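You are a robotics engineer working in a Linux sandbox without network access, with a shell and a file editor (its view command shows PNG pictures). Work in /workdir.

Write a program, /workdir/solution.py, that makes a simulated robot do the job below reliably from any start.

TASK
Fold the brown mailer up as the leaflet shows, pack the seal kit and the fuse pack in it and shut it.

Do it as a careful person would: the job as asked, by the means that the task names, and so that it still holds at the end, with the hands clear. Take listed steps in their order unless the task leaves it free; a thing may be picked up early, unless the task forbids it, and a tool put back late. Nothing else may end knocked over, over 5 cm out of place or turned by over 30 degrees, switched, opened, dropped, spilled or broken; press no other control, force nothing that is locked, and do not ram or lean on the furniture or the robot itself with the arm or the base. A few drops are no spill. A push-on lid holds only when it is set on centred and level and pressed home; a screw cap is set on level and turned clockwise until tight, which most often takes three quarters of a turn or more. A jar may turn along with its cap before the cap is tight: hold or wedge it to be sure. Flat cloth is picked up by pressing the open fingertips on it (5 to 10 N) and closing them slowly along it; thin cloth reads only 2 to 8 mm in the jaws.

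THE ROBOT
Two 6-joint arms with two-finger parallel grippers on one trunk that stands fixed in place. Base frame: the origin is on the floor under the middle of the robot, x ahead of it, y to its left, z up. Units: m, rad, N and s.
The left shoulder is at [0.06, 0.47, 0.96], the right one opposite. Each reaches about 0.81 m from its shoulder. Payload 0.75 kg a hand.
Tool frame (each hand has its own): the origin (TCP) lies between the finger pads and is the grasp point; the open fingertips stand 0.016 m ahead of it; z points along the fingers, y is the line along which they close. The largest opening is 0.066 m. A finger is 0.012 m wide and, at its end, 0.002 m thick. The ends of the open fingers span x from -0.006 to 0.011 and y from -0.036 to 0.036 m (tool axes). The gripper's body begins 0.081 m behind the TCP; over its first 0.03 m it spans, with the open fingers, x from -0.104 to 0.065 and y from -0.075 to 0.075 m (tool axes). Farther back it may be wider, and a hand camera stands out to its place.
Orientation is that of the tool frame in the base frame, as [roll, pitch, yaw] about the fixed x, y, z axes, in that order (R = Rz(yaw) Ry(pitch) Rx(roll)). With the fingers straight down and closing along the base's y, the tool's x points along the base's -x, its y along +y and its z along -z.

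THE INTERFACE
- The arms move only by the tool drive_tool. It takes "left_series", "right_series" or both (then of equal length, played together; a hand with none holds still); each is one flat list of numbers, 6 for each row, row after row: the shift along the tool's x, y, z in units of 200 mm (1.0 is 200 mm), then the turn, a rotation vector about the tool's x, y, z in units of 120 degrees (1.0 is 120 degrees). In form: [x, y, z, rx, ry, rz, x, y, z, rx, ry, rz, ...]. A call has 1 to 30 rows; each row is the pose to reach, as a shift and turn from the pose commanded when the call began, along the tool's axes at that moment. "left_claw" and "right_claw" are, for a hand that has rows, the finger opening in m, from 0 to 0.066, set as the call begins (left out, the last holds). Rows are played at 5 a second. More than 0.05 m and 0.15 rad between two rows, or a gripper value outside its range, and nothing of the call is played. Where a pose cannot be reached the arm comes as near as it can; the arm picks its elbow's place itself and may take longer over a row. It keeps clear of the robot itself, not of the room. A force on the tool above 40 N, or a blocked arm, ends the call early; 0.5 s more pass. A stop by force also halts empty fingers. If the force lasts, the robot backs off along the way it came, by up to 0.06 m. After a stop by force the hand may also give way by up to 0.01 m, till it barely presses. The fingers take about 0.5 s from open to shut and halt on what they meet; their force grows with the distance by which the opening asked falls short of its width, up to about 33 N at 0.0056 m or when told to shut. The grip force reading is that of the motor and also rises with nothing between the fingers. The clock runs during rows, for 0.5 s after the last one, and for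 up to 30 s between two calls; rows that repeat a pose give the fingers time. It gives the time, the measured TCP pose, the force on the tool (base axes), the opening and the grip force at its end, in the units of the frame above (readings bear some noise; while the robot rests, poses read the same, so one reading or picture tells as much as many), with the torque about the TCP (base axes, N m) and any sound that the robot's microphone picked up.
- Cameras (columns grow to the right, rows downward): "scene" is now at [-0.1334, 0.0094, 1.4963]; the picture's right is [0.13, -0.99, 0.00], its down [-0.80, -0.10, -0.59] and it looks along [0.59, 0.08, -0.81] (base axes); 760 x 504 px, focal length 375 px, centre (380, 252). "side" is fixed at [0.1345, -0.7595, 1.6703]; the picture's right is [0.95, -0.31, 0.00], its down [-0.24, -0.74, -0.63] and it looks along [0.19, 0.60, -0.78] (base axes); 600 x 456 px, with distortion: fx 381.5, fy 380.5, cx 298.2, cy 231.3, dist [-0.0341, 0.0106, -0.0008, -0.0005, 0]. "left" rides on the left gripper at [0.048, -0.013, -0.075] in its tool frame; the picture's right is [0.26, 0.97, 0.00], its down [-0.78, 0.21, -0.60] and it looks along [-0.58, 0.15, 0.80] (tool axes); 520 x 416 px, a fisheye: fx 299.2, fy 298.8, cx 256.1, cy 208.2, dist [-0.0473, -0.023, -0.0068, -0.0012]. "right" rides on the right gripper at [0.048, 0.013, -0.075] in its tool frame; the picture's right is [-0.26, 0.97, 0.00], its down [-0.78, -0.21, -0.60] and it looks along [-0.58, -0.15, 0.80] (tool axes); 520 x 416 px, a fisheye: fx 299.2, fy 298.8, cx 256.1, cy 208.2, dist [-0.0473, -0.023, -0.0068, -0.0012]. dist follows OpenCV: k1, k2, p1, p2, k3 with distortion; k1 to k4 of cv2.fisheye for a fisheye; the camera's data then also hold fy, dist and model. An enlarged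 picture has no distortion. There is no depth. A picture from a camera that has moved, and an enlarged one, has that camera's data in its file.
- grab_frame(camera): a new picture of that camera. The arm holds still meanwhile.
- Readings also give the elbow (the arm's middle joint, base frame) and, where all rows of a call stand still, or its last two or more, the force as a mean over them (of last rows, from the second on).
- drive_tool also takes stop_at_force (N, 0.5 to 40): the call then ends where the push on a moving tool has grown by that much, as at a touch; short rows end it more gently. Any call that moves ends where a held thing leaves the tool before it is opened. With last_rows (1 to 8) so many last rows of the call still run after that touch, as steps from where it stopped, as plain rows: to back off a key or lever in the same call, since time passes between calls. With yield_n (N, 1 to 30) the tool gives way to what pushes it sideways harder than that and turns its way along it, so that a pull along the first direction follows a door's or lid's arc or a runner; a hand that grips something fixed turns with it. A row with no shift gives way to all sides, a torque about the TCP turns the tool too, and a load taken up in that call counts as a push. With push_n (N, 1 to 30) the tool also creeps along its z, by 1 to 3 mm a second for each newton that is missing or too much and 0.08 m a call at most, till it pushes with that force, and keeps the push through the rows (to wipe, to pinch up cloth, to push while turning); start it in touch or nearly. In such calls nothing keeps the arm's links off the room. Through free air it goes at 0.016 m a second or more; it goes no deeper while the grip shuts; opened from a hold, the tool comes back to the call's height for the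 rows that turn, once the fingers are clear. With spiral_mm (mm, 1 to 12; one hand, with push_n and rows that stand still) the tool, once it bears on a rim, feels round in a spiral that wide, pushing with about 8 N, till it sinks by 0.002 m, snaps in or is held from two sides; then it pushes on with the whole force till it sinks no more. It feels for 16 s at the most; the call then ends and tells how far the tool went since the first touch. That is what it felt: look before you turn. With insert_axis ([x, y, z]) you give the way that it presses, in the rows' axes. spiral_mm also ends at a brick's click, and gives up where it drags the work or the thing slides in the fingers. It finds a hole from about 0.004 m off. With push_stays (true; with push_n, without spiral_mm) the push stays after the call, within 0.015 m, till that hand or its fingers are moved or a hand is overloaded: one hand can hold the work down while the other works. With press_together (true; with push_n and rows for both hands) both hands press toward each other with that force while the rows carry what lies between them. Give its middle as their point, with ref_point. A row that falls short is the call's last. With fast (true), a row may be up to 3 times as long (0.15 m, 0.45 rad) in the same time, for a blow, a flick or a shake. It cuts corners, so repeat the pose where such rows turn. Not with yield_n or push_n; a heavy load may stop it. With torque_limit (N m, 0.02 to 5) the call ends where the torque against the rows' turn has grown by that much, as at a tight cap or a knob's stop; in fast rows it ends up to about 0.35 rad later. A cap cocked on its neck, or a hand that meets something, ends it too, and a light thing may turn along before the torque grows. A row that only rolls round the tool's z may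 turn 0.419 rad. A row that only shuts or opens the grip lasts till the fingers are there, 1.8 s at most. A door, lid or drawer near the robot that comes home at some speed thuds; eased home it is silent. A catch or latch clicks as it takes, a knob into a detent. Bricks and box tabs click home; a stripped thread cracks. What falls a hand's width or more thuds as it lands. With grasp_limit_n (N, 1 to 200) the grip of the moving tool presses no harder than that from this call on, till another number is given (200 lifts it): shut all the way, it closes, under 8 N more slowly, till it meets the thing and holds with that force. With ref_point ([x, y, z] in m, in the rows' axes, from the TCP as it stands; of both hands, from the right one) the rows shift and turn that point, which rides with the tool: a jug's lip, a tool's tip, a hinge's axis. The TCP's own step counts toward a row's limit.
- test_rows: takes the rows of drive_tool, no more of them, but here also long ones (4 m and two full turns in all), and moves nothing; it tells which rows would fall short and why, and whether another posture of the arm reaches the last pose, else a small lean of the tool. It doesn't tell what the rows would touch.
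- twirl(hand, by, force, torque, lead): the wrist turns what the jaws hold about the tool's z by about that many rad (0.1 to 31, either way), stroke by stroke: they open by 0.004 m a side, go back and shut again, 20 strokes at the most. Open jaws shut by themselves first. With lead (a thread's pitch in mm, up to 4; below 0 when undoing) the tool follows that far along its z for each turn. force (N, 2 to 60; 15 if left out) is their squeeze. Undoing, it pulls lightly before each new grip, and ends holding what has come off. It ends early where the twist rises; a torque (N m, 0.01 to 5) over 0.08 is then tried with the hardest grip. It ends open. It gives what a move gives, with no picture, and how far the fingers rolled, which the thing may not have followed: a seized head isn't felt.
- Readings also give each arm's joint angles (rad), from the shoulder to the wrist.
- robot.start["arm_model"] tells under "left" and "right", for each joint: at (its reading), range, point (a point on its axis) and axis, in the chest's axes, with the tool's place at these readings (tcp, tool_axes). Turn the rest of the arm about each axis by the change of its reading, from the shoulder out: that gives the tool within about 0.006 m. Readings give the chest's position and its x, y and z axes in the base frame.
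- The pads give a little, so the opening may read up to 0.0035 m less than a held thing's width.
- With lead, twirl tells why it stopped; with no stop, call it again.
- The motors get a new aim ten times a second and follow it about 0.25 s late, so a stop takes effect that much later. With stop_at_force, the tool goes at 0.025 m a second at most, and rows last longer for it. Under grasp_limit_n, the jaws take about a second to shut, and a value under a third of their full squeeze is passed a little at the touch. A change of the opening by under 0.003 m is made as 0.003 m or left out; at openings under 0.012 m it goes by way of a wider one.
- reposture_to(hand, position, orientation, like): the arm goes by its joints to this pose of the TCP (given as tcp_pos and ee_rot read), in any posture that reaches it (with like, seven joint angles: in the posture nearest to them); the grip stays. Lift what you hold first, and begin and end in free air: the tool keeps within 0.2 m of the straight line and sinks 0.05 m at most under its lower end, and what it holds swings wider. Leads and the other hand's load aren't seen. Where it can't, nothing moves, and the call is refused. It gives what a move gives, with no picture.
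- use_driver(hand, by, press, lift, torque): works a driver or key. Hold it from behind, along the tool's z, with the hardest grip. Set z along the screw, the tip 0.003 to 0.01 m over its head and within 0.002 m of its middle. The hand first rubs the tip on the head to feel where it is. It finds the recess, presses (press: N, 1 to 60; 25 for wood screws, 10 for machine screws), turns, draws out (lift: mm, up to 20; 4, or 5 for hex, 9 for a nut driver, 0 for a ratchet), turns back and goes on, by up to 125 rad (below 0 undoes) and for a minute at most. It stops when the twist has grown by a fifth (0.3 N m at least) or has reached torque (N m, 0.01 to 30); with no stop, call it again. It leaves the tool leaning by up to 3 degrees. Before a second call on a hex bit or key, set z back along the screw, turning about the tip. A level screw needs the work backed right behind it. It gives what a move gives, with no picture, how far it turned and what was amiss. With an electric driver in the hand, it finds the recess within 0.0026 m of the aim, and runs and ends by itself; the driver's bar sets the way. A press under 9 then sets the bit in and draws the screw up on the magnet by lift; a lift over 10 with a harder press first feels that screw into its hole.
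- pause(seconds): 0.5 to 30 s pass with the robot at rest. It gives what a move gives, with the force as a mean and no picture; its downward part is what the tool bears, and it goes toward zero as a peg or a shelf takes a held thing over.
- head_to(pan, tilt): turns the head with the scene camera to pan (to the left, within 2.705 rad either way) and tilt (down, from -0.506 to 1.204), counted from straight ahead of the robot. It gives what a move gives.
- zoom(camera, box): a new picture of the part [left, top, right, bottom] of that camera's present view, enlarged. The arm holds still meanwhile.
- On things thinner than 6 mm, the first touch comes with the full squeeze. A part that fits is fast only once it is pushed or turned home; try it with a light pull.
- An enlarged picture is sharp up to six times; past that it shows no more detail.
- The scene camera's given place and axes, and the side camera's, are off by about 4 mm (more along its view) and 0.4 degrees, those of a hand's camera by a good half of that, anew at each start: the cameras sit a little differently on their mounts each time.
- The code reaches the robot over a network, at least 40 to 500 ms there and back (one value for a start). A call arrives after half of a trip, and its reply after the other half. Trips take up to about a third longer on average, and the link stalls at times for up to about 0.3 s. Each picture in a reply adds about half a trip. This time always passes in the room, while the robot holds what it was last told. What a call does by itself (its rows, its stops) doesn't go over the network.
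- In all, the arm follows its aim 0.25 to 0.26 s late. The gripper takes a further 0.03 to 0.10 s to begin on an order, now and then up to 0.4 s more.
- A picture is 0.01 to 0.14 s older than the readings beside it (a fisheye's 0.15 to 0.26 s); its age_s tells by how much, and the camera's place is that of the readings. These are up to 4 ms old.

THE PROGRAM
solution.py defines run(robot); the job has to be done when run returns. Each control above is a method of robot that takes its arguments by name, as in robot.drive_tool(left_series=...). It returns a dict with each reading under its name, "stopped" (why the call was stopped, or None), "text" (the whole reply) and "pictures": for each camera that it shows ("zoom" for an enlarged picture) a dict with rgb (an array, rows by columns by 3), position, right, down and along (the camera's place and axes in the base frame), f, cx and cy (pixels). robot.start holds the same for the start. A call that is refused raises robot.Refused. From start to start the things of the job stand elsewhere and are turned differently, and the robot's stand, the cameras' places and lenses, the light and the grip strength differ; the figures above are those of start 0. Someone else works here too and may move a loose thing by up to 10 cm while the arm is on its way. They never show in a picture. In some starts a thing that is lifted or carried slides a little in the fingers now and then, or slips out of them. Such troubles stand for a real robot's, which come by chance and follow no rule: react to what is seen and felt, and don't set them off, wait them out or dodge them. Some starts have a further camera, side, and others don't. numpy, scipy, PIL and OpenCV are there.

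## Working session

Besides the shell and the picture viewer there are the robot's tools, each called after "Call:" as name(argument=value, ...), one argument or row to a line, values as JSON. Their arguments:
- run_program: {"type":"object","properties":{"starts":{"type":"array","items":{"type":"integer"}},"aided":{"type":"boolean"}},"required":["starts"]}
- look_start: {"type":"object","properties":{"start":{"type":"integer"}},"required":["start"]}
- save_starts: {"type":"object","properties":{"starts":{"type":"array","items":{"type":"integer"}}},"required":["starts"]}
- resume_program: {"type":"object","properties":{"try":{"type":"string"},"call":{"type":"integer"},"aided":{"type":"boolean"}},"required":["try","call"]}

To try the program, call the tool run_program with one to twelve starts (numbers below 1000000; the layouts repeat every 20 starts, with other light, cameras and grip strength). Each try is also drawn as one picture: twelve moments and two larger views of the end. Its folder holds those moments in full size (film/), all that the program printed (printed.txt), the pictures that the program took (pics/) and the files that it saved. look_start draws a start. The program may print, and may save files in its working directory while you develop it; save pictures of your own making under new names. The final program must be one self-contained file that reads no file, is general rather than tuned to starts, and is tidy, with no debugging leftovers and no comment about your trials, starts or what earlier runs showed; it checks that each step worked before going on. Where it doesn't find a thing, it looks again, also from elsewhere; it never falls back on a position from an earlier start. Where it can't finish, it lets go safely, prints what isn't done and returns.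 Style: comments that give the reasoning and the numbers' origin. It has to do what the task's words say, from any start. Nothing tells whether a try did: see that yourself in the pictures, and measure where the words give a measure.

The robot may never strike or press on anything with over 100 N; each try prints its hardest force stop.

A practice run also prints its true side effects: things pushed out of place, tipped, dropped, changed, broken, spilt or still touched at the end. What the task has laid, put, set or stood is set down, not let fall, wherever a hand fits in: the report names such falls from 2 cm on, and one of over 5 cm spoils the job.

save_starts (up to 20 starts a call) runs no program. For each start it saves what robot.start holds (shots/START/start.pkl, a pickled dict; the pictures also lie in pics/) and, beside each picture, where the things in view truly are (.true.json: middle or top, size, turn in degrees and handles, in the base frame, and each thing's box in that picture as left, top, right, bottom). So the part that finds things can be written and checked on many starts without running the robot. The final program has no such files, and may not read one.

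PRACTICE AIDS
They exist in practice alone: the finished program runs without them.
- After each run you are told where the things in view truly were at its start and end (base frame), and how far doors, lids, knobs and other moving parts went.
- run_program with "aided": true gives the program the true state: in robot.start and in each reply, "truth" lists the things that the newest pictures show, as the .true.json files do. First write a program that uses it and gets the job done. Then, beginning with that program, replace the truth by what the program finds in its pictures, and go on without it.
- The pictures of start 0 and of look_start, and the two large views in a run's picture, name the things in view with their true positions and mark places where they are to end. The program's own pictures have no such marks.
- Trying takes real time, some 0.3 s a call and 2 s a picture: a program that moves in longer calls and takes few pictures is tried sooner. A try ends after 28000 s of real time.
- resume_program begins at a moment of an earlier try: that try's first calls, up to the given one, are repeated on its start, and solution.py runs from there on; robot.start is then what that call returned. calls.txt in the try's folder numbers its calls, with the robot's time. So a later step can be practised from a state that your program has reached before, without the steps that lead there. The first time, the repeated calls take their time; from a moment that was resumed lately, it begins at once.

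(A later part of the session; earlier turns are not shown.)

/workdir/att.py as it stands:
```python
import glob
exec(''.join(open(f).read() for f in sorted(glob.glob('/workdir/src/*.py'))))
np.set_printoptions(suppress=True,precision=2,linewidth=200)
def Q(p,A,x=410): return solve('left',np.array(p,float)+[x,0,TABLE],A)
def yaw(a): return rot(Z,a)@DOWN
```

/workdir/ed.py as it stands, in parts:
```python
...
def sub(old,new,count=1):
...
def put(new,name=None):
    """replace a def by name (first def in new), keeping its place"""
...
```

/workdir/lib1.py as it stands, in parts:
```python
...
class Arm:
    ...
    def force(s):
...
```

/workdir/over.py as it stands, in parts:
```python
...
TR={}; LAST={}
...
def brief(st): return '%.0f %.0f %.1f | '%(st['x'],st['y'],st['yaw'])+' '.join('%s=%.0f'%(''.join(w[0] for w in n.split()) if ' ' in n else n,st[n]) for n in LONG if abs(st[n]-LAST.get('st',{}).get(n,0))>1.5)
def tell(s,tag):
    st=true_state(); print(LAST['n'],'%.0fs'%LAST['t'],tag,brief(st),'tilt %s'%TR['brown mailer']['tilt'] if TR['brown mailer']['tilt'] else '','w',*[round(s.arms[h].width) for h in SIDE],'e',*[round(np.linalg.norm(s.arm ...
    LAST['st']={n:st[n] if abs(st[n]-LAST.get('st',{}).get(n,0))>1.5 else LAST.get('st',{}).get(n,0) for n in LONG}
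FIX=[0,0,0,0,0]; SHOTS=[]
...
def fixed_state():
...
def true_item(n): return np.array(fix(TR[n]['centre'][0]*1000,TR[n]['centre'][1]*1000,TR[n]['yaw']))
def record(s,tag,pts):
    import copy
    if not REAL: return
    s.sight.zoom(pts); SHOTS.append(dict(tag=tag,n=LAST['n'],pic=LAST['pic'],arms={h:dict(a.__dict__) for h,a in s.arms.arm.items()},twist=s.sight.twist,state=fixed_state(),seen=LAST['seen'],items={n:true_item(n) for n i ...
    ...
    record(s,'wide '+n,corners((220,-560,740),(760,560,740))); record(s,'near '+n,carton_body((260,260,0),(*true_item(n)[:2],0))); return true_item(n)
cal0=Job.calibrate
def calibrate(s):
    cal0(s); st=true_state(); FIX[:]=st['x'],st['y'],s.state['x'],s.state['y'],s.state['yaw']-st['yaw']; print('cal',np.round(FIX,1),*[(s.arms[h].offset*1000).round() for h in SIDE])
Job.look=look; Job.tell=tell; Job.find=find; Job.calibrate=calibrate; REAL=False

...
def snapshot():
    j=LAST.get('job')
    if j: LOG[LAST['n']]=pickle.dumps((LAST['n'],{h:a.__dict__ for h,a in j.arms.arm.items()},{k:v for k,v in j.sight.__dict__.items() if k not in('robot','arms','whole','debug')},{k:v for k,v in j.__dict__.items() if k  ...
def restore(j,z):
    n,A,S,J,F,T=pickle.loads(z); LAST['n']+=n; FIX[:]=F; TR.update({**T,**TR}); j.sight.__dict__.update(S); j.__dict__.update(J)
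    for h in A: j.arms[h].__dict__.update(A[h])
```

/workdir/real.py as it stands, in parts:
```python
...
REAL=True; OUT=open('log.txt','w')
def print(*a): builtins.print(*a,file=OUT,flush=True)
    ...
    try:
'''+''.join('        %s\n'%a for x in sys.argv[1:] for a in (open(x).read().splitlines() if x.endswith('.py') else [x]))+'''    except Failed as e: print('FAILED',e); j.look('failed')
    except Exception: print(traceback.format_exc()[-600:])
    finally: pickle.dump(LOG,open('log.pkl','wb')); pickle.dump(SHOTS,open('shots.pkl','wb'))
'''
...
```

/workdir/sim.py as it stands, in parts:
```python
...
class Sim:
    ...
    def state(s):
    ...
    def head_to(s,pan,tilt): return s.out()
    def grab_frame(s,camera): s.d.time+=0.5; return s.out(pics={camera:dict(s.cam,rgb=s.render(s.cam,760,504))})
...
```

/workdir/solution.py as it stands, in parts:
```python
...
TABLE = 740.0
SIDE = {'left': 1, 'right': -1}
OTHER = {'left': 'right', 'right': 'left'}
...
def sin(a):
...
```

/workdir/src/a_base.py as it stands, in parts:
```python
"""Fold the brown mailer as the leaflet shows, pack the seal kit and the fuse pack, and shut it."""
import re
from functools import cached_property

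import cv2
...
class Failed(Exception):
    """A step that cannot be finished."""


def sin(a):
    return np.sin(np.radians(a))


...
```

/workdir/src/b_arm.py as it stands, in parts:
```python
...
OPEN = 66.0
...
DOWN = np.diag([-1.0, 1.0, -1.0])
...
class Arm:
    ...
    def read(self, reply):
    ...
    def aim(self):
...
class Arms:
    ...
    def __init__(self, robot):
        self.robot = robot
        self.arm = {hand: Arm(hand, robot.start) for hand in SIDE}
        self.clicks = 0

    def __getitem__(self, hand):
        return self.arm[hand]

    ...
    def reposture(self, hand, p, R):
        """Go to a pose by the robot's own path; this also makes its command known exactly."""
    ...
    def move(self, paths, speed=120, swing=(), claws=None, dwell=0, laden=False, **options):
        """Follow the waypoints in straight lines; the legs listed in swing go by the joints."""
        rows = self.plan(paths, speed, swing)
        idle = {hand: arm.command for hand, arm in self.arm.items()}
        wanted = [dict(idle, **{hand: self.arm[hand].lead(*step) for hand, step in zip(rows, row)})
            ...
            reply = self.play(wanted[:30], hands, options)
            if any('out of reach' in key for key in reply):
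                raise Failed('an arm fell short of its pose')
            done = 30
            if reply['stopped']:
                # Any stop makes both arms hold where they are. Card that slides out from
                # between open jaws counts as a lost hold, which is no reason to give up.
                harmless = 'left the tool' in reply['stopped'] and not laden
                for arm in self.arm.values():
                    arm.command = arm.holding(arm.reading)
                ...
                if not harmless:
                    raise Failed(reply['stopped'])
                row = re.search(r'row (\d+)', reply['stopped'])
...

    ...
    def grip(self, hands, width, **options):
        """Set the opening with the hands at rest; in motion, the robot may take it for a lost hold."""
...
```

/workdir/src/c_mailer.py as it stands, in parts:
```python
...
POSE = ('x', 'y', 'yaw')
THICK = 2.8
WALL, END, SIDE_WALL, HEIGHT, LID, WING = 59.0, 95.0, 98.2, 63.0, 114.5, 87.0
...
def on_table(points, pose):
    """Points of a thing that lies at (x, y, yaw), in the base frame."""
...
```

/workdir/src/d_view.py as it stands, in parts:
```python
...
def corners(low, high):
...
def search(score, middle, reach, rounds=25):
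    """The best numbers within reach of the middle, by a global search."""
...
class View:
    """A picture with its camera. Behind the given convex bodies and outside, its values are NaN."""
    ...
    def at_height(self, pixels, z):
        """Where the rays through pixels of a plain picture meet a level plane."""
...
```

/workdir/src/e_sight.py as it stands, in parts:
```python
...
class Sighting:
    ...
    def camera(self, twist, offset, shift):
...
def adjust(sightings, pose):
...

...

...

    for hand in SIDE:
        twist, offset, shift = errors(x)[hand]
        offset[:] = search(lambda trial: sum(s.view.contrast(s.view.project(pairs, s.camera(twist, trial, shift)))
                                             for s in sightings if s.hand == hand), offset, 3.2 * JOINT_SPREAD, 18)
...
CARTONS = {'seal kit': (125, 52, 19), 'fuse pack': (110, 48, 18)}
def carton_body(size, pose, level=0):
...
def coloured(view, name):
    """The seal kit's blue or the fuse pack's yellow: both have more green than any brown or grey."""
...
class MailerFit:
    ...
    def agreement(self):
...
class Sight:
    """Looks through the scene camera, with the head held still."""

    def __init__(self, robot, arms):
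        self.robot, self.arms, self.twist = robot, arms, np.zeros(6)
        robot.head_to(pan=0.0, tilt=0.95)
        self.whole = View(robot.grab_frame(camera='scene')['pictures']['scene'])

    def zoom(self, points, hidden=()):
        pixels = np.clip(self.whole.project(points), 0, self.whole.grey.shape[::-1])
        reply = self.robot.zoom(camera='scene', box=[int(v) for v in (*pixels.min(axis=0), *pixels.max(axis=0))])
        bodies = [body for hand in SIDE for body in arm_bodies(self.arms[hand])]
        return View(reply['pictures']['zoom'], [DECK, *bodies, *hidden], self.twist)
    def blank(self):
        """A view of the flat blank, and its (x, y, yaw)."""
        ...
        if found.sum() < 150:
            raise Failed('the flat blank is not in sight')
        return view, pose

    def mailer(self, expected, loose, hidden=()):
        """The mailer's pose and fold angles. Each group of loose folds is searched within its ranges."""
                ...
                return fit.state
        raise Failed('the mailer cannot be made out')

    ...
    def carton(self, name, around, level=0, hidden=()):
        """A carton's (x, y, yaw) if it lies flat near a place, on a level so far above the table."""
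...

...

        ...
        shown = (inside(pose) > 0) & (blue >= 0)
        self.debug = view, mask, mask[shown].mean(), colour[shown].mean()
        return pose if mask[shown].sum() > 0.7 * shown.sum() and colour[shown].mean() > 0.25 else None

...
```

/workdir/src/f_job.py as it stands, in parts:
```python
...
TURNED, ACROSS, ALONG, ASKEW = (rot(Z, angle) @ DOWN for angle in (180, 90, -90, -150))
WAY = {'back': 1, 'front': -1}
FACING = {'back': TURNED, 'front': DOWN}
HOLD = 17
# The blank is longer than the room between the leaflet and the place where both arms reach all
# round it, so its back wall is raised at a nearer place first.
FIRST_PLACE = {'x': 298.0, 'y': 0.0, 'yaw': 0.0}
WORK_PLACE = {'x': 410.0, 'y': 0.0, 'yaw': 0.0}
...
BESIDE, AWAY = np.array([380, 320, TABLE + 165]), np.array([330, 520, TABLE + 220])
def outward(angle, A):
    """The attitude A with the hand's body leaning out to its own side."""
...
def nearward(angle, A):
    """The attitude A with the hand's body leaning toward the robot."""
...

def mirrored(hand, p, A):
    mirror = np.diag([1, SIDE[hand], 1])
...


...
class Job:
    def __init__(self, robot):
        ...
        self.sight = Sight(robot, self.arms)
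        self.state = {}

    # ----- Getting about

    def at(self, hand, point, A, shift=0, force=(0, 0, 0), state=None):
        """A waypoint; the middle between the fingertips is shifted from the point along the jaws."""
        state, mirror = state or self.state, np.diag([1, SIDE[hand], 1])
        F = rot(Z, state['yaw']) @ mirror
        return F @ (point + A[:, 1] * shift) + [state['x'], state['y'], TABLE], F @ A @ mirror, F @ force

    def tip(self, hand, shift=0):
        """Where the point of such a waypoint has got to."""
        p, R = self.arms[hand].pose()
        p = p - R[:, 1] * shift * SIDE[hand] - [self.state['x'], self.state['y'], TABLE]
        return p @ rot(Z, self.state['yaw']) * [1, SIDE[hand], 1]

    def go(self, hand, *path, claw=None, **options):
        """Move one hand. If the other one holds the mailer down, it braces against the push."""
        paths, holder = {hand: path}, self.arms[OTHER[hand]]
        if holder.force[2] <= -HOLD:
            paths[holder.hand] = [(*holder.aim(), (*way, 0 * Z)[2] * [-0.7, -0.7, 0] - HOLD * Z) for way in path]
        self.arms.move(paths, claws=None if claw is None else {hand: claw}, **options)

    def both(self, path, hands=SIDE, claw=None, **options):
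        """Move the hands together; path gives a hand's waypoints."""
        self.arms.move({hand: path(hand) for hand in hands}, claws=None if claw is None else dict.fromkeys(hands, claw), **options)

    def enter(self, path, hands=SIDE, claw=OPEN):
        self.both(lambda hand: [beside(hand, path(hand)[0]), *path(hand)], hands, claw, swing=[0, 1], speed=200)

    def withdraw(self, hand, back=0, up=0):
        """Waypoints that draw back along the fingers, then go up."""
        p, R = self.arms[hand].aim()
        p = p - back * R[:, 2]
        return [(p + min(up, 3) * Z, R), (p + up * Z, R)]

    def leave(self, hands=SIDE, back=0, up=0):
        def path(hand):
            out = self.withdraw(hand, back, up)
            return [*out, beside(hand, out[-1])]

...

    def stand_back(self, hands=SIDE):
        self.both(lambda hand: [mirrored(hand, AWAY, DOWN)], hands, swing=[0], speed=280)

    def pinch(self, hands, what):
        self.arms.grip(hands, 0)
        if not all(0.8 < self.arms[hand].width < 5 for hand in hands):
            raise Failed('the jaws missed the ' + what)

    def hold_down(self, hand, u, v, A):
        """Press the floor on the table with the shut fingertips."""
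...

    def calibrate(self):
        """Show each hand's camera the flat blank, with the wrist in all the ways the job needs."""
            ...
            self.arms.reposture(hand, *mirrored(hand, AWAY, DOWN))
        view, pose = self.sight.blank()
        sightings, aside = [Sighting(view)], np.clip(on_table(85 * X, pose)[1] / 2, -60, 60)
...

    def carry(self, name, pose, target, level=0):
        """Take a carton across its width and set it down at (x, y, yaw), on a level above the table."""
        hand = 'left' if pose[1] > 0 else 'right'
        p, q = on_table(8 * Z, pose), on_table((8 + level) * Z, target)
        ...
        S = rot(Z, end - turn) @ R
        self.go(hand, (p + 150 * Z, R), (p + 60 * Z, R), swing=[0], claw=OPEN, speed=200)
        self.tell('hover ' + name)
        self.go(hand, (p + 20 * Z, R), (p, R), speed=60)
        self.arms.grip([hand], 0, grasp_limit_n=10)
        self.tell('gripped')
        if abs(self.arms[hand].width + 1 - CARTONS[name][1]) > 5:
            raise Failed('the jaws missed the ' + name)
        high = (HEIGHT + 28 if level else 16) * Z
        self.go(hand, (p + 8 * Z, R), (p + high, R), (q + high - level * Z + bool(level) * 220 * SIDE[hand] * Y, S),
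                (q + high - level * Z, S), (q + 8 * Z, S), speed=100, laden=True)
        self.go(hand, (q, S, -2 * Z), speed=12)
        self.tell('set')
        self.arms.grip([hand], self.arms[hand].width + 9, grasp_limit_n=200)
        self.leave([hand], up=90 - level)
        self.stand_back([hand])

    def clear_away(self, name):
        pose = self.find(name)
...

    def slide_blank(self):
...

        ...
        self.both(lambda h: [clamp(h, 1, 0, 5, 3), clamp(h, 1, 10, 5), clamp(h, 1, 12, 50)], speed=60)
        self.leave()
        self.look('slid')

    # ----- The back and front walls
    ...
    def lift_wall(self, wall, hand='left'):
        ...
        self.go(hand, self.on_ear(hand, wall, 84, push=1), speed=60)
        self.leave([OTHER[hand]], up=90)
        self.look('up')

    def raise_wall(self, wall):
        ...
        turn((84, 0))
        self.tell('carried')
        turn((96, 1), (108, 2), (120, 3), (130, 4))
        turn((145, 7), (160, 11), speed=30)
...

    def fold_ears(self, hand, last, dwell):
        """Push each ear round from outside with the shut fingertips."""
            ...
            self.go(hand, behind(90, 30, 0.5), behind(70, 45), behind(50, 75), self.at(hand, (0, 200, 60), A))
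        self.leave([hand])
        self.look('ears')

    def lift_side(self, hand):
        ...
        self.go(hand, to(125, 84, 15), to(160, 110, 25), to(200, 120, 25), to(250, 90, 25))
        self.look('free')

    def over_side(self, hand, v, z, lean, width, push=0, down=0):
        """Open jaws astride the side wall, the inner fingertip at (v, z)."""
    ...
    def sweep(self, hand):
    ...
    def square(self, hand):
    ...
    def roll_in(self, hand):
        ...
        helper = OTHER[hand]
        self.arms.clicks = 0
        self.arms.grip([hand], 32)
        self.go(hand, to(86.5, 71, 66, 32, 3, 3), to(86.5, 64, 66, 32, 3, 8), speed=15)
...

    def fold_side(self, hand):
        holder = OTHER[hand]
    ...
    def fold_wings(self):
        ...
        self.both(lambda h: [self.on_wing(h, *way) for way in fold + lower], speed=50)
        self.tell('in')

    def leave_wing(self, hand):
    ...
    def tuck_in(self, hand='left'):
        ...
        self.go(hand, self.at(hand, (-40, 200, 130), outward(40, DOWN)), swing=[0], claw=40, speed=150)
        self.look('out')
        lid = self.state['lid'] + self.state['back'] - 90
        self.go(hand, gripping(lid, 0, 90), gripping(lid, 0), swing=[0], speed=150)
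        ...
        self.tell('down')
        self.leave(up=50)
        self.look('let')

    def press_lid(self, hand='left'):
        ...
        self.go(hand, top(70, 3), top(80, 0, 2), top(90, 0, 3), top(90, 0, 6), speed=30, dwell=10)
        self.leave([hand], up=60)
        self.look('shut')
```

```bash
cd /workdir && cat tmp/v.py tmp/w.py tmp/c.py; echo ----; cat loc.py; echo; wc -l sim.py; cat runs/073_start3/log.txt | cut -c1-220
```

```text
import sys; sys.path.insert(0,'/workdir')
from att import *
import pickle,time
from mont import mont
def load(pats):
    out=[]
    for p in pats:
        for f in sorted(glob.glob('/workdir/runs/%s/shots.pkl'%p)):
            for i,s in enumerate(pickle.load(open(f,'rb'))): s['id']='%s:%d %s'%(f.split('/')[-2].replace('start',''),i,s['tag']); out.append(s)
    return out
def arms_of(s):
    A={}
    for h in SIDE: a=Arm.__new__(Arm); a.__dict__.update(s['arms'][h]); A[h]=a
    return A
def view_of(s,hidden=()): return View(s['pic'],[DECK,*[b for a in arms_of(s).values() for b in arm_bodies(a)],*hidden],s['twist'])
def draw(s,v,st):
    im=s['pic']['rgb'][:,:,::-1].copy(); im[np.isnan(v.grey)]//=2; P,vis=edges_from(v.frame[0],st)
    for p in v.project(P[vis,0]): cv2.circle(im,tuple((p*16).round().astype(int).tolist()),14,(0,0,255),-1,cv2.LINE_AA,4)
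    return im
if __name__=='__main__':
    S=load(['073_start9','076_start3']); S=[S[i] for i in(12,13,-3,-2)]; I=[]
    for s in S:
        v=view_of(s); g=np.log(v.grey+20); gx,gy=cv2.Sobel(g,-1,1,0)/8,cv2.Sobel(g,-1,0,1)/8
        t=time.time(); [edges_from(v.frame[0],s['state']) for _ in range(100)]; print((time.time()-t)*10,'ms',len(EDGES))
        I+=[draw(s,v,s['state'])[:,130:680],cv2.cvtColor(np.clip(np.nan_to_num(np.hypot(gx,gy))/0.05*255,0,255).astype(np.uint8),cv2.COLOR_GRAY2BGR)[:,130:680]]
    mont([i.copy() for i in I],'tmp/a.png',4,480,['']*8)
from v import *
S=[s for s in load(sys.argv[1].split(',')) if s['tag'].split()[0] not in('wide','near','cal','clear','slid','failed')]
rng=np.random.default_rng(0); I=[];L=[]
def LOCK(h): return {h+' outer':89.6,h+' top':81,h+' inner':98,h+' front ear':90,h+' back ear':90,'front':90,'back':90}
for s in S:
    T=s['state']; tag=s['tag']; e=dict.fromkeys(T,0.); loose=[]
    lk=[h for h in SIDE if T[h+' top']>75]; h='right' if 'left' in lk else 'left'
    if tag=='locked' and lk: h=lk.pop()
    if tag in('up','back','front'):
        w='front' if T['front']>40 else 'back'; e.update(back=80,lid=-19); e[w]=82
        loose=[{'back':(0,100),'lid':(-50,20)}]+[{'front':(0,100)}]*(w=='front')+[{'%s %s ear'%(k,w):(-30,40)} for k in SIDE]
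    else:
        e.update(back=69,front=71,lid=-19); e.update({'right back ear':-9,'right front ear':-9})
        for k in lk: e.update(LOCK(k))
        if len(lk)<2:
            loose=[{'lid':(-50,20)}] if lk else [{'back':(50,100),'lid':(-50,20)},{'front':(50,100)}]
            e.update({h+' back ear':88 if lk else 68,h+' front ear':100 if lk else 78})
            if tag=='free': e.update({h+' outer':46,h+' top':5,h+' inner':12})
            if tag=='locked': e.update(LOCK(h))
            loose+=[{h+' outer':(0,92),h+' inner':(0,140)}]+[{'%s %s ear'%(h,w):(-20,130)} for w in WAY]
        else:
            if tag=='out': e.update({'lid':52,'left wing':88,'right wing':88})
            if tag in('let','shut'): e.update({'lid':90,'tuck':89,'left wing':88,'right wing':88})
            loose=[{'lid':(-45,92),'tuck':(-5,100)}]+[{k+' wing':(-10,90)} for k in SIDE]
    e.update(x=T['x']+rng.uniform(-8,8),y=T['y']+rng.uniform(-8,8),yaw=T['yaw']+rng.uniform(-3,3))
    g=Sight.__new__(Sight); v=view_of(s); g.zoom=lambda *a:v; t=time.time()
    try: g.mailer(e,loose); ok=''
    except Failed: ok='FAILED'
    st=g.debug.state; keys=[k for d in loose for k in d]
    print('%-22s %.0fs q%.2f'%(s['id'],time.time()-t,g.debug.agreement()),np.round([st[k]-T[k] for k in POSE],1),' '.join('%s=%.0f(%.0f)'%(''.join(x[0] for x in k.split()) if ' ' in k else k,st[k],T[k]) for k in keys if abs(st[k]-T[k])>4),ok,flush=True)
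    if len(sys.argv)>2 and s['id'].split()[0] in sys.argv[2:]: I.append(draw(s,v,st)); L.append(s['id'])
if I: mont(I,'/workdir/tmp/a.png',min(3,len(I)),640,L)
from v import *
S=load(sys.argv[1].split(',')); I=[];L=[]
for s in S:
    k,*n=s['tag'].split(' ',1); g=Sight.__new__(Sight); g.zoom=lambda p,h=():view_of(s,h)
    if k=='wide': at=g.spot(n[0]); print(s['id'],None if at is None else (at-s['items'][n[0]][:2]).round(),end=' ')
    if k in('near','packed'):
        lev=0; hid=()
        if k=='packed':
            n=[name]; lev=THICK+19*(name=='fuse pack'); st=s['state']; at=(st['x'],st['y']); hid=[on_table(corners((-62,-100,0),(-55,100,67)),[st[x] for x in POSE])]; print('   packed',end=' ')
        name=n[0]
        if at is None: print(); continue
        t=time.time(); p=g.carton(name,at,lev,hid); d=None if p is None else ((p-s['items'][name]+90)%180-90).round(1); print(d,'%.2f %.2f'%g.debug[2:],'%.0fs'%(time.time()-t))
        if p is None or abs(d).max()>2.5:
            im=s['pic']['rgb'][:,:,::-1].copy(); im[cv2.Canny(g.debug[1]*255,1,1)>0]=(0,0,255); I.append(im); L.append(s['id'])
if I: mont(I[:8],'/workdir/tmp/a.png',4,450,L)
----
"""loc.py start from_snapshot steps... [-v az,el,span,first,last,n,z] [k=v]"""
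import sys,glob,pickle,time,traceback
from sim import Sim
import os; os.system('rm -f tmp/a.png'); A=sys.argv[1:]; st=int(A[0]); P={a.split('=')[0]:float(a.split('=')[1]) for a in A if '=' in a}; view=A[A.index('-v')+1] if '-v' in A else None
G={}; exec(''.join(open(f).read() for f in sorted(glob.glob('src/*.py')))+open('over.py').read(),G)
s=Sim(st,**P); s.view=view
if P.get('clear',1) and A[1]=='-':
    for n,y in(('seal kit',.4),('fuse pack',-.4)): s.d.joint(n).qpos[:2]=.5,y*1.15
if A[1]!='-': s.load(pickle.load(open(f'tmp/snap_{st}_{A[1]}.pkl','rb')))
if A[1]=='-':
    for h in('left','right'): s.reposture_to(h,[.33,.52*G['SIDE'][h],.976],[3.1416,0,3.1416])
    s.start=s.out()
s.n=0; j=G['Job'](G['Spy'](s)); j.look('begin'); t=time.time()
for h in j.arms.arm: j.arms[h].command=s.qc[h]
for h in j.arms.arm: j.arms[h].shift=G['np'].array([0,-P.get('dv',0)*G['SIDE'][h],-P.get('dz',0)*0])
G['DZ']=P.get('dz',0)
os0=j.over_side; j.over_side=lambda h,v,z,*a,**k:os0(h,v,z+P.get('dz',0),*a,**k)
try:
    for a in A[2:]:
        if a=='-v': break
        if '=' in a: continue
        f,*args=a.split(':'); getattr(j,f)(*[x.replace('-',' ') for x in args])
        if not set(P)-{'trace','near'}: pickle.dump(s.save(),open(f'tmp/snap_{st}_{a}.pkl','wb'))
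except Exception: print(traceback.format_exc()[-300:])
print('real %.0fs'%(time.time()-t))
if view:
    v=[float(x) for x in view.split(',')]; s.sheet('tmp/a.png',v[0],v[1],(0,v[7] if len(v)>7 else 0,v[6] if len(v)>6 else 70),v[2],int(v[5]) if len(v)>5 else 12,calls=v[3:5] or None)

185 sim.py
cal [366.  125.  363.7 124.6  -0.1] [-4.  1.  1. 10.  8. 17.] [ 12.  -3.   2. -25. -16. -74.]
51 72s cal 366 125 29.6 |   w 66 66 e 5 4
56 89s hover fuse pack 366 125 29.6 |   w 66 66 e 5 2
58 94s gripped 366 125 29.6 |   w 66 47 e 5 3
60 99s set 366 125 29.6 |   w 66 47 e 5 4
64 106s clear 366 125 29.6 |   w 66 56 e 5 4
71 126s slid 301 3 -0.6 |   w 66 66 e 2 3
75 139s   z 0.1 301 3 -0.6 |   w 66 0 e 5 4
76 141s   met [-2.  -0.7  0. ] 301 3 -0.6 |   w 66 0 e 2 4
78 147s pried 301 3 -0.6 | lbe=26  w 66 0 e 2 4
85 167s lifted 301 3 1.2 | back=88 lid=-41 lbe=-5  w 2 0 e 5 5
88 172s up 300 2 1.5 | back=81 lid=-21 lbe=-2  w 2 0 e 4 2
90 178s both 301 2 1.5 |   w 2 2 e 4 2
91 181s carried 410 -2 0.3 |  tilt 1 w 2 2 e 2 1
93 185s pushed 405 -1 0.0 | back=117 lbe=-28 rbe=-29  w 2 2 e 5 5
94 198s over 405 -1 0.0 |   w 2 2 e 5 5
99 208s back 410 0 -0.5 | back=80 lid=-19 lbe=-1 rbe=-10  w 24 24 e 2 2
104 226s   z -0.4 410 0 -0.5 |   w 66 0 e 4 4
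105 228s   met [-1.3  0.1  0.2] 410 0 -0.5 |   w 66 0 e 1 5
107 234s pried 410 0 -0.3 | lfe=25  w 66 0 e 3 5
114 251s lifted 410 0 -0.3 | front=93 lfe=-6  w 2 0 e 2 5
117 257s up 414 0 -0.5 | front=80 lfe=-0 tilt 2 w 2 0 e 3 2
120 267s both 411 -2 -1.5 | lfe=-2 tilt 2 w 2 2 e 3 2
121 269s carried 412 -2 -1.5 |  tilt 2 w 2 2 e 3 3
123 273s pushed 415 -1 0.5 | front=147 lfe=-24 rfe=-25  w 3 3 e 4 6
124 286s over 415 -1 0.5 |   w 3 3 e 4 6
129 295s front 414 -1 -0.3 | front=81 lfe=-2 rfe=-9  w 24 24 e 5 2
135 317s ear 414 -1 -0.3 | back=70 lbe=126  w 0 0 e 3 3
138 326s ear 414 -1 -0.3 | front=71 lfe=141 lbe=67  w 0 0 e 5 3
141 331s ears 414 -1 -0.3 | lfe=75  w 0 0 e 2 3
143 336s   z -0.1 414 -1 -0.3 |   w 66 0 e 5 3
144 338s   met [-1.5 -0.7  0.1] 414 -1 -0.3 |   w 66 0 e 1 3
146 346s pried 414 -1 -0.3 | lt=4 li=11  w 66 0 e 3 3
151 359s free 414 -1 -0.3 | lbe=69 lo=47 lt=6  w 40 0 e 2 3
154 367s held [-5.1 66.9 69.4] 414 -1 -0.3 | lfe=116 lbe=116 lo=98 lt=49 li=31  w 40 0 e 3 3
158 376s pulled 414 -1 -0.5 | front=82 back=68 lfe=150 lbe=111 lo=96 li=40 rfe=-5  w 40 3 e 2 3
164 386s pulled 413 -4 -0.6 | front=90 lfe=90 lbe=90 lo=90 li=49 rfe=-8 rbe=-12  w 40 2 e 1 3
STOP 165 stopped in row 2 (left hand): the held thing left the tool; the commanded pose is now the 
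167 392s down [-5.7 85.1 61.4] 412 -4 0.0 | lo=87 lt=89 li=33  w 34 2 e 5 4
169 399s bent [-5.4 83.7 58.7] 412 -4 0.0 | lo=88 lt=98 li=30  w 36 2 e 6 4
170 402s over [-12.   69.2  46.3] 412 -4 0.3 | lt=89 li=48  w 32 2 e 5 4
174 410s low 412 -3 0.9 | back=90 lt=98 li=62 rbe=-10  w 32 30 e 6 3
175 412s pinched 415 -10 -0.6 | lo=90 lt=68 li=112  w 10 30 e 4 3
  > 177 heard click, click
178 417s dragged 415 -9 -0.9 | lt=80 li=100  w 12 30 e 9 3
181 421s locked 415 -10 -0.6 |   w 40 30 e 1 3
187 444s ear 415 -10 -0.6 | rbe=150  w 0 0 e 3 3
191 458s ear 415 -10 -0.6 | rfe=172 rbe=87  w 0 0 e 2 5
194 463s ears 415 -10 -0.6 | rfe=101  w 0 0 e 2 1
196 468s   z 0.2 415 -10 -0.6 |   w 0 66 e 2 2
197 471s   met [ 2.   4.8 -0.2] 415 -10 -0.6 |   w 0 66 e 3 6
199 479s pried 415 -10 -0.6 | rt=7 ri=8  w 0 66 e 2 2
204 491s free 415 -10 -0.6 | ro=90 rt=10 ri=11  w 0 40 e 2 2
207 500s held [-5.3 70.8 64. ] 415 -10 -0.6 | rbe=89 ro=88 rt=79 ri=22  w 0 40 e 2 4
209 504s down [-3.1 85.4 60.8] 415 -10 -0.6 | rfe=103 ro=90 rt=95 ri=17  w 0 36 e 3 4
211 511s bent [-3.1 85.1 59.7] 415 -10 -0.6 | rfe=101 rbe=93 rt=99  w 0 36 e 3 3
212 514s over [-7.1 68.9 48.6] 415 -10 -0.6 | rfe=98 rbe=90 ri=29  w 0 32 e 2 1
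215 522s low 415 -10 -0.6 | rfe=94 ri=60  w 0 30 e 1 3
216 524s pinched 419 -2 0.5 | rfe=90 rt=68 ri=112  w 0 10 e 1 5
  > 218 heard click, click
219 528s dragged 417 -4 -0.3 | rt=80 ri=100  w 0 12 e 1 10
222 533s locked 418 -2 -0.3 |   w 0 40 e 1 3
226 540s hover seal kit 418 -2 -0.3 |   w 66 40 e 4 2
228 544s gripped 418 -2 -0.3 |   w 52 40 e 4 2
231 555s set 418 -2 -0.3 |   w 51 40 e 6 2
235 563s packed 416 -2 0.0 |   w 60 40 e 2 2
    [([0.414, -0.001, 0.752], 89.0, 0), ([0.419, -0.399, 0.749], -91.0, 0)]
239 569s hover fuse pack 416 -2 -0.3 |   w 60 66 e 2 2
241 574s gripped 416 -2 -0.3 |   w 60 48 e 2 4
244 584s set 416 -2 -0.3 |   w 60 47 e 2 2
248 592s packed 416 -2 -0.3 |   w 60 56 e 2 4
    [([0.414, -0.001, 0.752], 89.0, 0), ([0.416, -0.003, 0.771], -90.0, 0)]
253 607s in 414 -3 -0.3 | lid=-12 lw=88 rw=88  w 2 2 e 4 4
258 616s out 407 -1 4.5 | lid=52 rw=91  w 41 2 e 4 4
264 630s held 406 -1 5.0 | rw=88  w 2 0 e 4 4
265 636s over 410 -2 1.5 | lid=61 tuck=95 tilt 5 w 4 0 e 10 2
266 638s entered 414 -5 1.2 | lid=73 tuck=91 tilt 6 w 5 0 e 4 3
273 652s let 470 181 -7.5 | lid=33 tuck=53 lw=86 rw=86  w 10 0 e 1 2
277 666s shut 498 94 -15.5 | lid=50 lw=88 rw=88  w 0 0 e 2 2
```

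```bash
cd /workdir && cp -r src bak/src_077 && cat > tmp/e.py <<'EOF'
from ed import *
sub("import re\nfrom functools","import re\nfrom contextlib import suppress\nfrom functools")
sub('''    """A step that cannot be finished."""
''','''    """A step that cannot be finished."""


class Unseen(Failed):
    """A thing that the picture does not show."""
''')
sub("raise Failed('the flat blank is not","raise Unseen('the flat blank is not")
sub("raise Failed('the mailer cannot be","raise Unseen('the mailer cannot be")
sub("        self.clicks = 0\n\n","        self.clicks = 0\n        self.commands_known = False\n\n")
sub('''            if any('out of reach' in key for key in reply):
                raise Failed('an arm fell short of its pose')
            done = 30
            if reply['stopped']:
''','''            done, stopped = 30, reply['stopped'] or next((key for key in reply if 'out of reach' in key), None)
            if stopped:
''')
sub("harmless = 'left the tool' in reply['stopped'] and not laden\n","harmless = 'left the tool' in stopped and not laden\n                self.commands_known = False\n")
sub("raise Failed(reply['stopped'])","raise Failed(stopped)")
sub("re.search(r'row (\\d+)', reply['stopped'])","re.search(r'row (\\d+)', stopped)")
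sub('''        self.robot, self.arms, self.twist = robot, arms, np.zeros(6)
        robot.head_to(pan=0.0, tilt=0.95)
        self.whole = View(robot.grab_frame(camera='scene')['pictures']['scene'])
''','''        self.robot, self.arms, self.twist = robot, arms, np.zeros(6)
        self.pan = self.whole = None

    def face(self, pan):
        if pan != self.pan:
            self.robot.head_to(pan=pan, tilt=0.95)
            self.pan, self.whole = pan, View(self.robot.grab_frame(camera='scene')['pictures']['scene'])
''')
sub("Looks through the scene camera, with the head held still.","Looks through the scene camera.")
sub('''        self.debug = view, mask, mask[shown].mean(), colour[shown].mean()
        return pose if mask[shown].sum() > 0.7 * shown.sum() and colour[shown].mean() > 0.25 else None''','''        self.debug = view, mask, mask[shown].sum() / (shown.sum() + 1), colour[shown].sum() / (shown.sum() + 1)
        return pose if mask[shown].sum() > 0.7 * shown.sum() and colour[shown].sum() > 0.12 * shown.sum() else None''')
put('''
    def find(self, name):
        """A carton's (x, y, yaw) on the table, looked for where its colour shows most."""
        view = self.zoom(corners((220, -560, TABLE), (760, 560, TABLE)))
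        _, _, stats, middles = cv2.connectedComponentsWithStats(np.uint8(coloured(view, name)))
        blobs = [(area, x, y) for area, (x, y, _) in zip(stats[1:, -1], view.at_height(middles[1:], TABLE + 15))
                 if area > 30 and 150 < x < 800 and abs(y) < 600]
        for _, *around in sorted(blobs, reverse=True)[:3]:
            pose = self.carton(name, around)
            if pose is not None:
                return pose
        raise Unseen('the %s is not in sight' % name)
''','spot')
sub('''        self.state = {}

    # ----- Getting about
''','''        self.state = {}
        self.locked = []

    def achieve(self, is_done, do, *what):
        """Look, and do a step till it is seen to be done. Tells whether it was."""
        pans = [0.0, 0.25, -0.25]
        for tries_left in range(TRIES, -1, -1):
            try:
                self.stand_back()
                self.sight.face(pans[0])
                if is_done(*what):
                    return True
                if tries_left:
                    do(*what)
            except (Failed, self.robot.Refused) as trouble:
                print('Trouble:', trouble)
                if isinstance(trouble, Unseen):
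                    pans.append(pans.pop(0))
                self.let_go()
        return False

    def let_go(self):
        """Take off all force and draw the hands out, the one that holds the mailer down last."""
        for arm in sorted(self.arms.arm.values(), key=lambda arm: arm.force[2] <= -HOLD):
            hand = arm.hand
            for move in (lambda: self.go(hand, arm.pose()),
                         lambda: arm.width < 0.8 or self.arms.grip([hand], min(arm.width + 22, OPEN), grasp_limit_n=200),
                         lambda: self.go(hand, *self.withdraw(hand, back=50), speed=60),
                         lambda: self.go(hand, *self.withdraw(hand, up=max(0, BESIDE[2] - 40 - arm.pose()[0][2]))),
                         lambda: self.leave([hand])):
                with suppress(Failed, self.robot.Refused):
                    move()

    def look(self, *loose):
        self.state = self.sight.mailer(self.state, loose)

    def expect(self, hand, folds):
        self.state.update({hand + ' ' + name: angle for name, angle in folds.items()})

    def is_at(self, place):
        return all(abs(self.state[key] - place[key]) < most for key, most in zip(POSE, (15, 15, 5)))

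    # ----- Getting about
''')
sub("HOLD = 17\n","HOLD = 17\nTRIES = 4\n")
put('''
    def stand_back(self, hands=SIDE):
        self.both(lambda hand: [mirrored(hand, AWAY, DOWN)], hands, swing=[0], speed=280)
        if not self.arms.commands_known:
            for hand in SIDE:
                self.arms.reposture(hand, *mirrored(hand, AWAY, DOWN))
            self.arms.commands_known = True
''')
sub('''        for hand in SIDE:
            self.arms.reposture(hand, *mirrored(hand, AWAY, DOWN))
        view, pose = self.sight.blank()''','''        view, pose = self.sight.blank()''')
sub('''    def calibrate(self):''','''    def is_calibrated(self):
        return bool(self.state)

    def calibrate(self):''')
sub('''    def carry(self, name, pose, target, level=0):
        """Take a carton across its width and set it down at (x, y, yaw), on a level above the table."""
''','''    def carry(self, name, pose, target, level=0):
        """Take a carton across its width and set it down at (x, y, yaw), on a level above the table."""
''')
sub('''(p + 60 * Z, R), swing=[0], claw=OPEN, speed=200)
        self.tell('hover ' + name)
''','''(p + 100 * Z, R), swing=[0], claw=OPEN, speed=200)
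        moved = self.sight.find(name) - pose
        if np.hypot(*moved[:2]) > 10 or abs(sin(moved[2])) > 0.15:
            raise Failed('the %s has been moved' % name)
''')
sub('''        self.go(hand, (p + 8 * Z, R), (p + high, R), (q + high - level * Z + bool(level) * 220 * SIDE[hand] * Y, S),
                (q + high - level * Z, S), (q + 8 * Z, S), speed=100, laden=True)
''','''        try:
            self.go(hand, (p + 8 * Z, R), (p + high, R), (q + high - level * Z + bool(level) * 220 * SIDE[hand] * Y, S),
                    (q + high - level * Z, S), (q + 8 * Z, S), speed=100, laden=True)
        except Failed:
            if self.holds(hand, name):
                self.go(hand, *self.withdraw(hand, up=(p + high - self.arms[hand].aim()[0])[2]), (p + high, R), (p, R), speed=60)
            raise
''')
sub("if abs(self.arms[hand].width + 1 - CARTONS[name][1]) > 5:","if not self.holds(hand, name):")
sub('''    def carry(self, name''','''    def holds(self, hand, name):
        return abs(self.arms[hand].width + 1 - CARTONS[name][1]) < 5

    def carry(self, name''')
sub('''        self.leave([hand], up=90 - level)
        self.stand_back([hand])
''','''        self.leave([hand], up=90 - level)
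''')
put('''
    def margin(self, side):
        return max(325, side * self.state['y'] + 255)

    def is_aside(self, name):
        pose = self.sight.find(name)
        side = np.sign(pose[1])
        return (side * carton_body(CARTONS[name], pose)[:, 1]).min() > self.margin(side) - 5

    def clear_away(self, name):
        pose = self.sight.find(name)
        side = np.sign(pose[1])
        self.carry(name, pose, (420, side * (self.margin(side) + 70), 90))

    def is_placed(self):
        self.state.update(zip(POSE, self.sight.blank()[1]))
        return self.is_at(FIRST_PLACE)
''','clear_away')
sub("        self.leave()\n        self.look('slid')\n","        self.leave()\n")
sub('''        self.leave([OTHER[hand]], up=90)
        self.look('up')
''','''        self.state.update({wall: 81, 'lid': -19})
        self.leave([OTHER[hand]], up=90)
        self.is_raised(wall)

    def is_raised(self, wall):
        self.look({wall: (0, 100), 'lid': (-50, 20)}, *[{'%s %s ear' % (hand, wall): (-30, 40)} for hand in SIDE])
        return self.state[wall] > 68 and self.is_at(WORK_PLACE)
''')
sub("        self.tell('carried')\n","        self.state.update(WORK_PLACE)\n        self.tell('carried')\n")
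sub("        self.leave()\n        self.look(wall)\n","        self.leave()\n")
sub('''    def fold_ears(self''','''    def look_at_side(self, hand):
        walls = [] if self.locked else [{'back': (50, 100), 'lid': (-50, 20)}, {'front': (50, 100)}]
        self.look(*walls, {hand + ' outer': (0, 92), hand + ' inner': (0, 140)}, *[{ear: (-20, 130)} for ear in ears(hand)])

    def ears_in(self, hand):
        return min(self.state[ear] for ear in ears(hand)) > 50

    def fold_ears(self''')
sub('''def mirrored(''','''def ears(hand):
    return ['%s %s ear' % (hand, wall) for wall in WAY]


def mirrored(''')
sub('''        self.leave([hand])
        self.look('ears')
''','''            self.state.update({ear: 0.6 * last, wall: 90 if self.locked else 70})
        self.leave([hand])
        self.look_at_side(hand)
        if not self.ears_in(hand):
            raise Failed('the %s ears did not stay in' % hand)
''')
sub('''        self.look('free')
''','''        self.expect(hand, {'outer': 46, 'top': 5, 'inner': 12})
        self.look_at_side(hand)
        if self.state[hand + ' outer'] < 25:
            raise Failed('the %s side wall did not come up' % hand)
''')
sub("        self.arms.clicks = 0\n        self.arms.grip([hand], 32)","        self.arms.grip([hand], 32)")
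put('''
    def is_locked(self, hand):
        if self.arms.clicks < 2:
            self.look_at_side(hand)
            return False
        self.state.update(front=90, back=90)
        self.expect(hand, {'outer': 90, 'top': 81, 'inner': 98, 'front ear': 90, 'back ear': 90})
        self.look({'lid': (-50, 20)}, {hand + ' outer': (0, 92)})
        self.arms.clicks = 0
        if self.state[hand + ' outer'] > 80:
            self.locked.append(hand)
        return hand in self.locked

    def fold_side(self, hand):
        holder = OTHER[hand]
        self.hold_down(holder, -5, 35, nearward(4, outward(14, ASKEW)))
        if self.state[hand + ' outer'] < 25:
            if not self.ears_in(hand):
                self.fold_ears(hand, *((150, 20) if self.locked else (128, 5)))
            self.lift_side(hand)
        else:
            self.enter(lambda _: [self.over_side(hand, 230, 90, 33, 40)], [hand], 40)
        self.sweep(hand)
        if not self.locked:
            self.square(holder)
        self.roll_in(hand)
''','fold_side')
put('''
    def in_box(self, name):
        pose = [self.state[key] for key in POSE]
        front_wall = on_table(corners((-WALL - 3, -100, 0), (4 - WALL, 100, HEIGHT + 4)), pose)
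        return self.sight.carton(name, pose, LEVEL[name], [front_wall]) is not None

    def is_packed(self, name):
        self.look()
        return self.in_box(name)

    def pack(self, name):
        middle = self.at('left', (2, 0, 0), DOWN)[0]
        self.carry(name, self.sight.find(name), (*middle[:2], self.state['yaw'] + 90), LEVEL[name])
''','pack')
sub("HOLD = 17\n","HOLD = 17\nLEVEL = {'seal kit': THICK, 'fuse pack': THICK + CARTONS['seal kit'][2]}\n")
sub("        self.tell('in')\n","        self.state.update({'lid': 52, 'left wing': 88, 'right wing': 88})\n        self.tell('in')\n")
sub("        self.look('out')\n","        self.look()\n")
sub("        self.leave(up=50)\n        self.look('let')\n","        self.state.update(lid=90, tuck=89)\n        self.leave(up=50)\n")
sub("        self.leave([hand], up=60)\n        self.look('shut')",'''        self.leave([hand], up=60)

    def is_shut(self):
        showing = self.in_box('fuse pack')
        self.look({'lid': (-45, 60 if showing else 92), 'tuck': (-5, 100)}, *[{hand + ' wing': (-10, 25)} for hand in SIDE])
        return not showing and min(self.state[name] for name in ('lid', 'tuck', 'left wing', 'right wing')) > 80

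    def shut(self):
        if self.state['lid'] > 5:
            raise SystemExit
        self.fold_wings()
        self.tuck_in()


def plan(job):
    return [('find the blank', job.is_calibrated, job.calibrate),
            *[('lay the %s aside' % name, job.is_aside, job.clear_away, name) for name in CARTONS],
            ('lay the blank straight', job.is_placed, job.slide_blank),
            *[('raise the %s wall' % wall, job.is_raised, job.raise_wall, wall) for wall in WAY],
            *[('fold the %s ears and side wall' % hand, job.is_locked, job.fold_side, hand) for hand in SIDE],
            *[('pack the ' + name, job.is_packed, job.pack, name) for name in CARTONS],
            ('shut the lid', job.is_shut, job.shut)]


def run(robot):
    job = Job(robot)
    left = plan(job)
    while left and job.achieve(*left[0][1:]):
        left.pop(0)
    print('Not done: ' + '; '.join(step[0] for step in left) if left else 'The mailer is folded, packed and shut.')
''')
EOF
PYTHONPATH=. python tmp/e.py && python - <<'EOF'
s=open('/workdir/over.py').read()
a=s.index('def record('); b=s.index('cal0=Job.calibrate')
s=s[:a]+'''import sys
def short(n): return ''.join(w[0] for w in n.split()) if ' ' in n else n
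def caller():
    f=sys._getframe(2)
    while f.f_code.co_name in('look','look_at_side','find','in_box','mailer','carton','zoom','blank'): f=f.f_back
    return f.f_code.co_name
def wrap(name):
    def deco(f): old=getattr(Sight,name); f.__code__=f.__code__.replace(co_name=name); setattr(Sight,name+'0',old); setattr(Sight,name,f)
    return deco
ARGS={}
@wrap('zoom')
def _(s,pts,hidden=()):
    v=s.zoom0(pts,hidden); p=dict(LAST['pic']); p['rgb']=cv2.imencode('.png',p['rgb'])[1]
    SHOTS.append(dict(tag=sys._getframe(1).f_code.co_name+' '+caller(),n=LAST['n'],pic=p,arms={h:dict(a.__dict__) for h,a in s.arms.arm.items()},twist=s.twist,state=fixed_state(),seen=LAST['seen'],hidden=hidden,args=ARGS.get('a'),items={n:true_item(n) for n in CARTONS if n in TR})); return v
@wrap('mailer')
def _(s,expected,loose,*a):
    ARGS['a']=(dict(expected),loose,*a)
    if not REAL: tell(LAST['job'],caller()); return fixed_state()
    try: return s.mailer0(expected,loose,*a)
    finally:
        st,T=s.debug.state,fixed_state(); d=np.array([st[k]-T[k] for k in POSE])
        tell(LAST['job'],caller(),'q%.2f'%s.debug.agreement(),*([d.round(1)] if abs(d).max()>1.6 else []),*['%s~%.0f(%.0f)'%(short(k),st[k],T[k]) for g in loose for k in g if abs(st[k]-T[k])>5])
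@wrap('carton')
def _(s,n,*a):
    ARGS['a']=(n,*a); p=s.carton0(n,*a); d=None if p is None else ((p-true_item(n)+90)%180-90).round(1)
    inb=np.hypot(*(true_item(n)[:2]-a[0][:2]))<60
    if (d is None and inb) or (d is not None and (abs(d).max()>2.5 or s.debug[2]<.8 or s.debug[3]<.17)): print(LAST['n'],'  see',n,caller(),d,'%.2f %.2f'%s.debug[2:],true_item(n).round())
    return p
'''+s[b:]
s=s.replace("Job.look=look; Job.tell=tell; Job.find=find;","Job.tell=tell;")
s=s.replace("def tell(s,tag):","def tell(s,tag,*more):").replace("for h in SIDE])\n    LAST['st']","for h in SIDE],*more)\n    LAST['st']")
s=s.replace("if k not in('robot','arms','whole','debug')","if k not in('robot','arms','whole','debug','pan')").replace("    for h in A: j.arms[h]","    j.arms.commands_known=True\n    for h in A: j.arms[h]")
open('/workdir/over.py','w').write(s)
s=open('/workdir/real.py').read()
s=s.replace("    try:\n'''+","""    def todo(a=0,b=99):
        for step in plan(j)[a:b]:
            print('#',LAST['n'],step[0])
            if not j.achieve(*step[1:]): print('GAVE UP'); return
        print('ALL DONE')
    try:
'''+""").replace("j.look('failed')","j.tell('failed')").replace("    except Exception:","    except SystemExit: print('EXIT')\n    except Exception:").replace("finally: pickle","finally: LAST['st']={}; j.tell('end',[(TR[n]['centre'],TR[n]['yaw']) for n in CARTONS]); pickle")
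open('/workdir/real.py','w').write(s)
EOF
python real.py "todo()" && python -c "import solution" && cat att.py; df -h . | tail -1
```

```text
import glob
exec(''.join(open(f).read() for f in sorted(glob.glob('/workdir/src/*.py'))))
np.set_printoptions(suppress=True,precision=2,linewidth=200)
def Q(p,A,x=410): return solve('left',np.array(p,float)+[x,0,TABLE],A)
def yaw(a): return rot(Z,a)@DOWN
/dev/vda        252G  2.6G   79G   4% /
```

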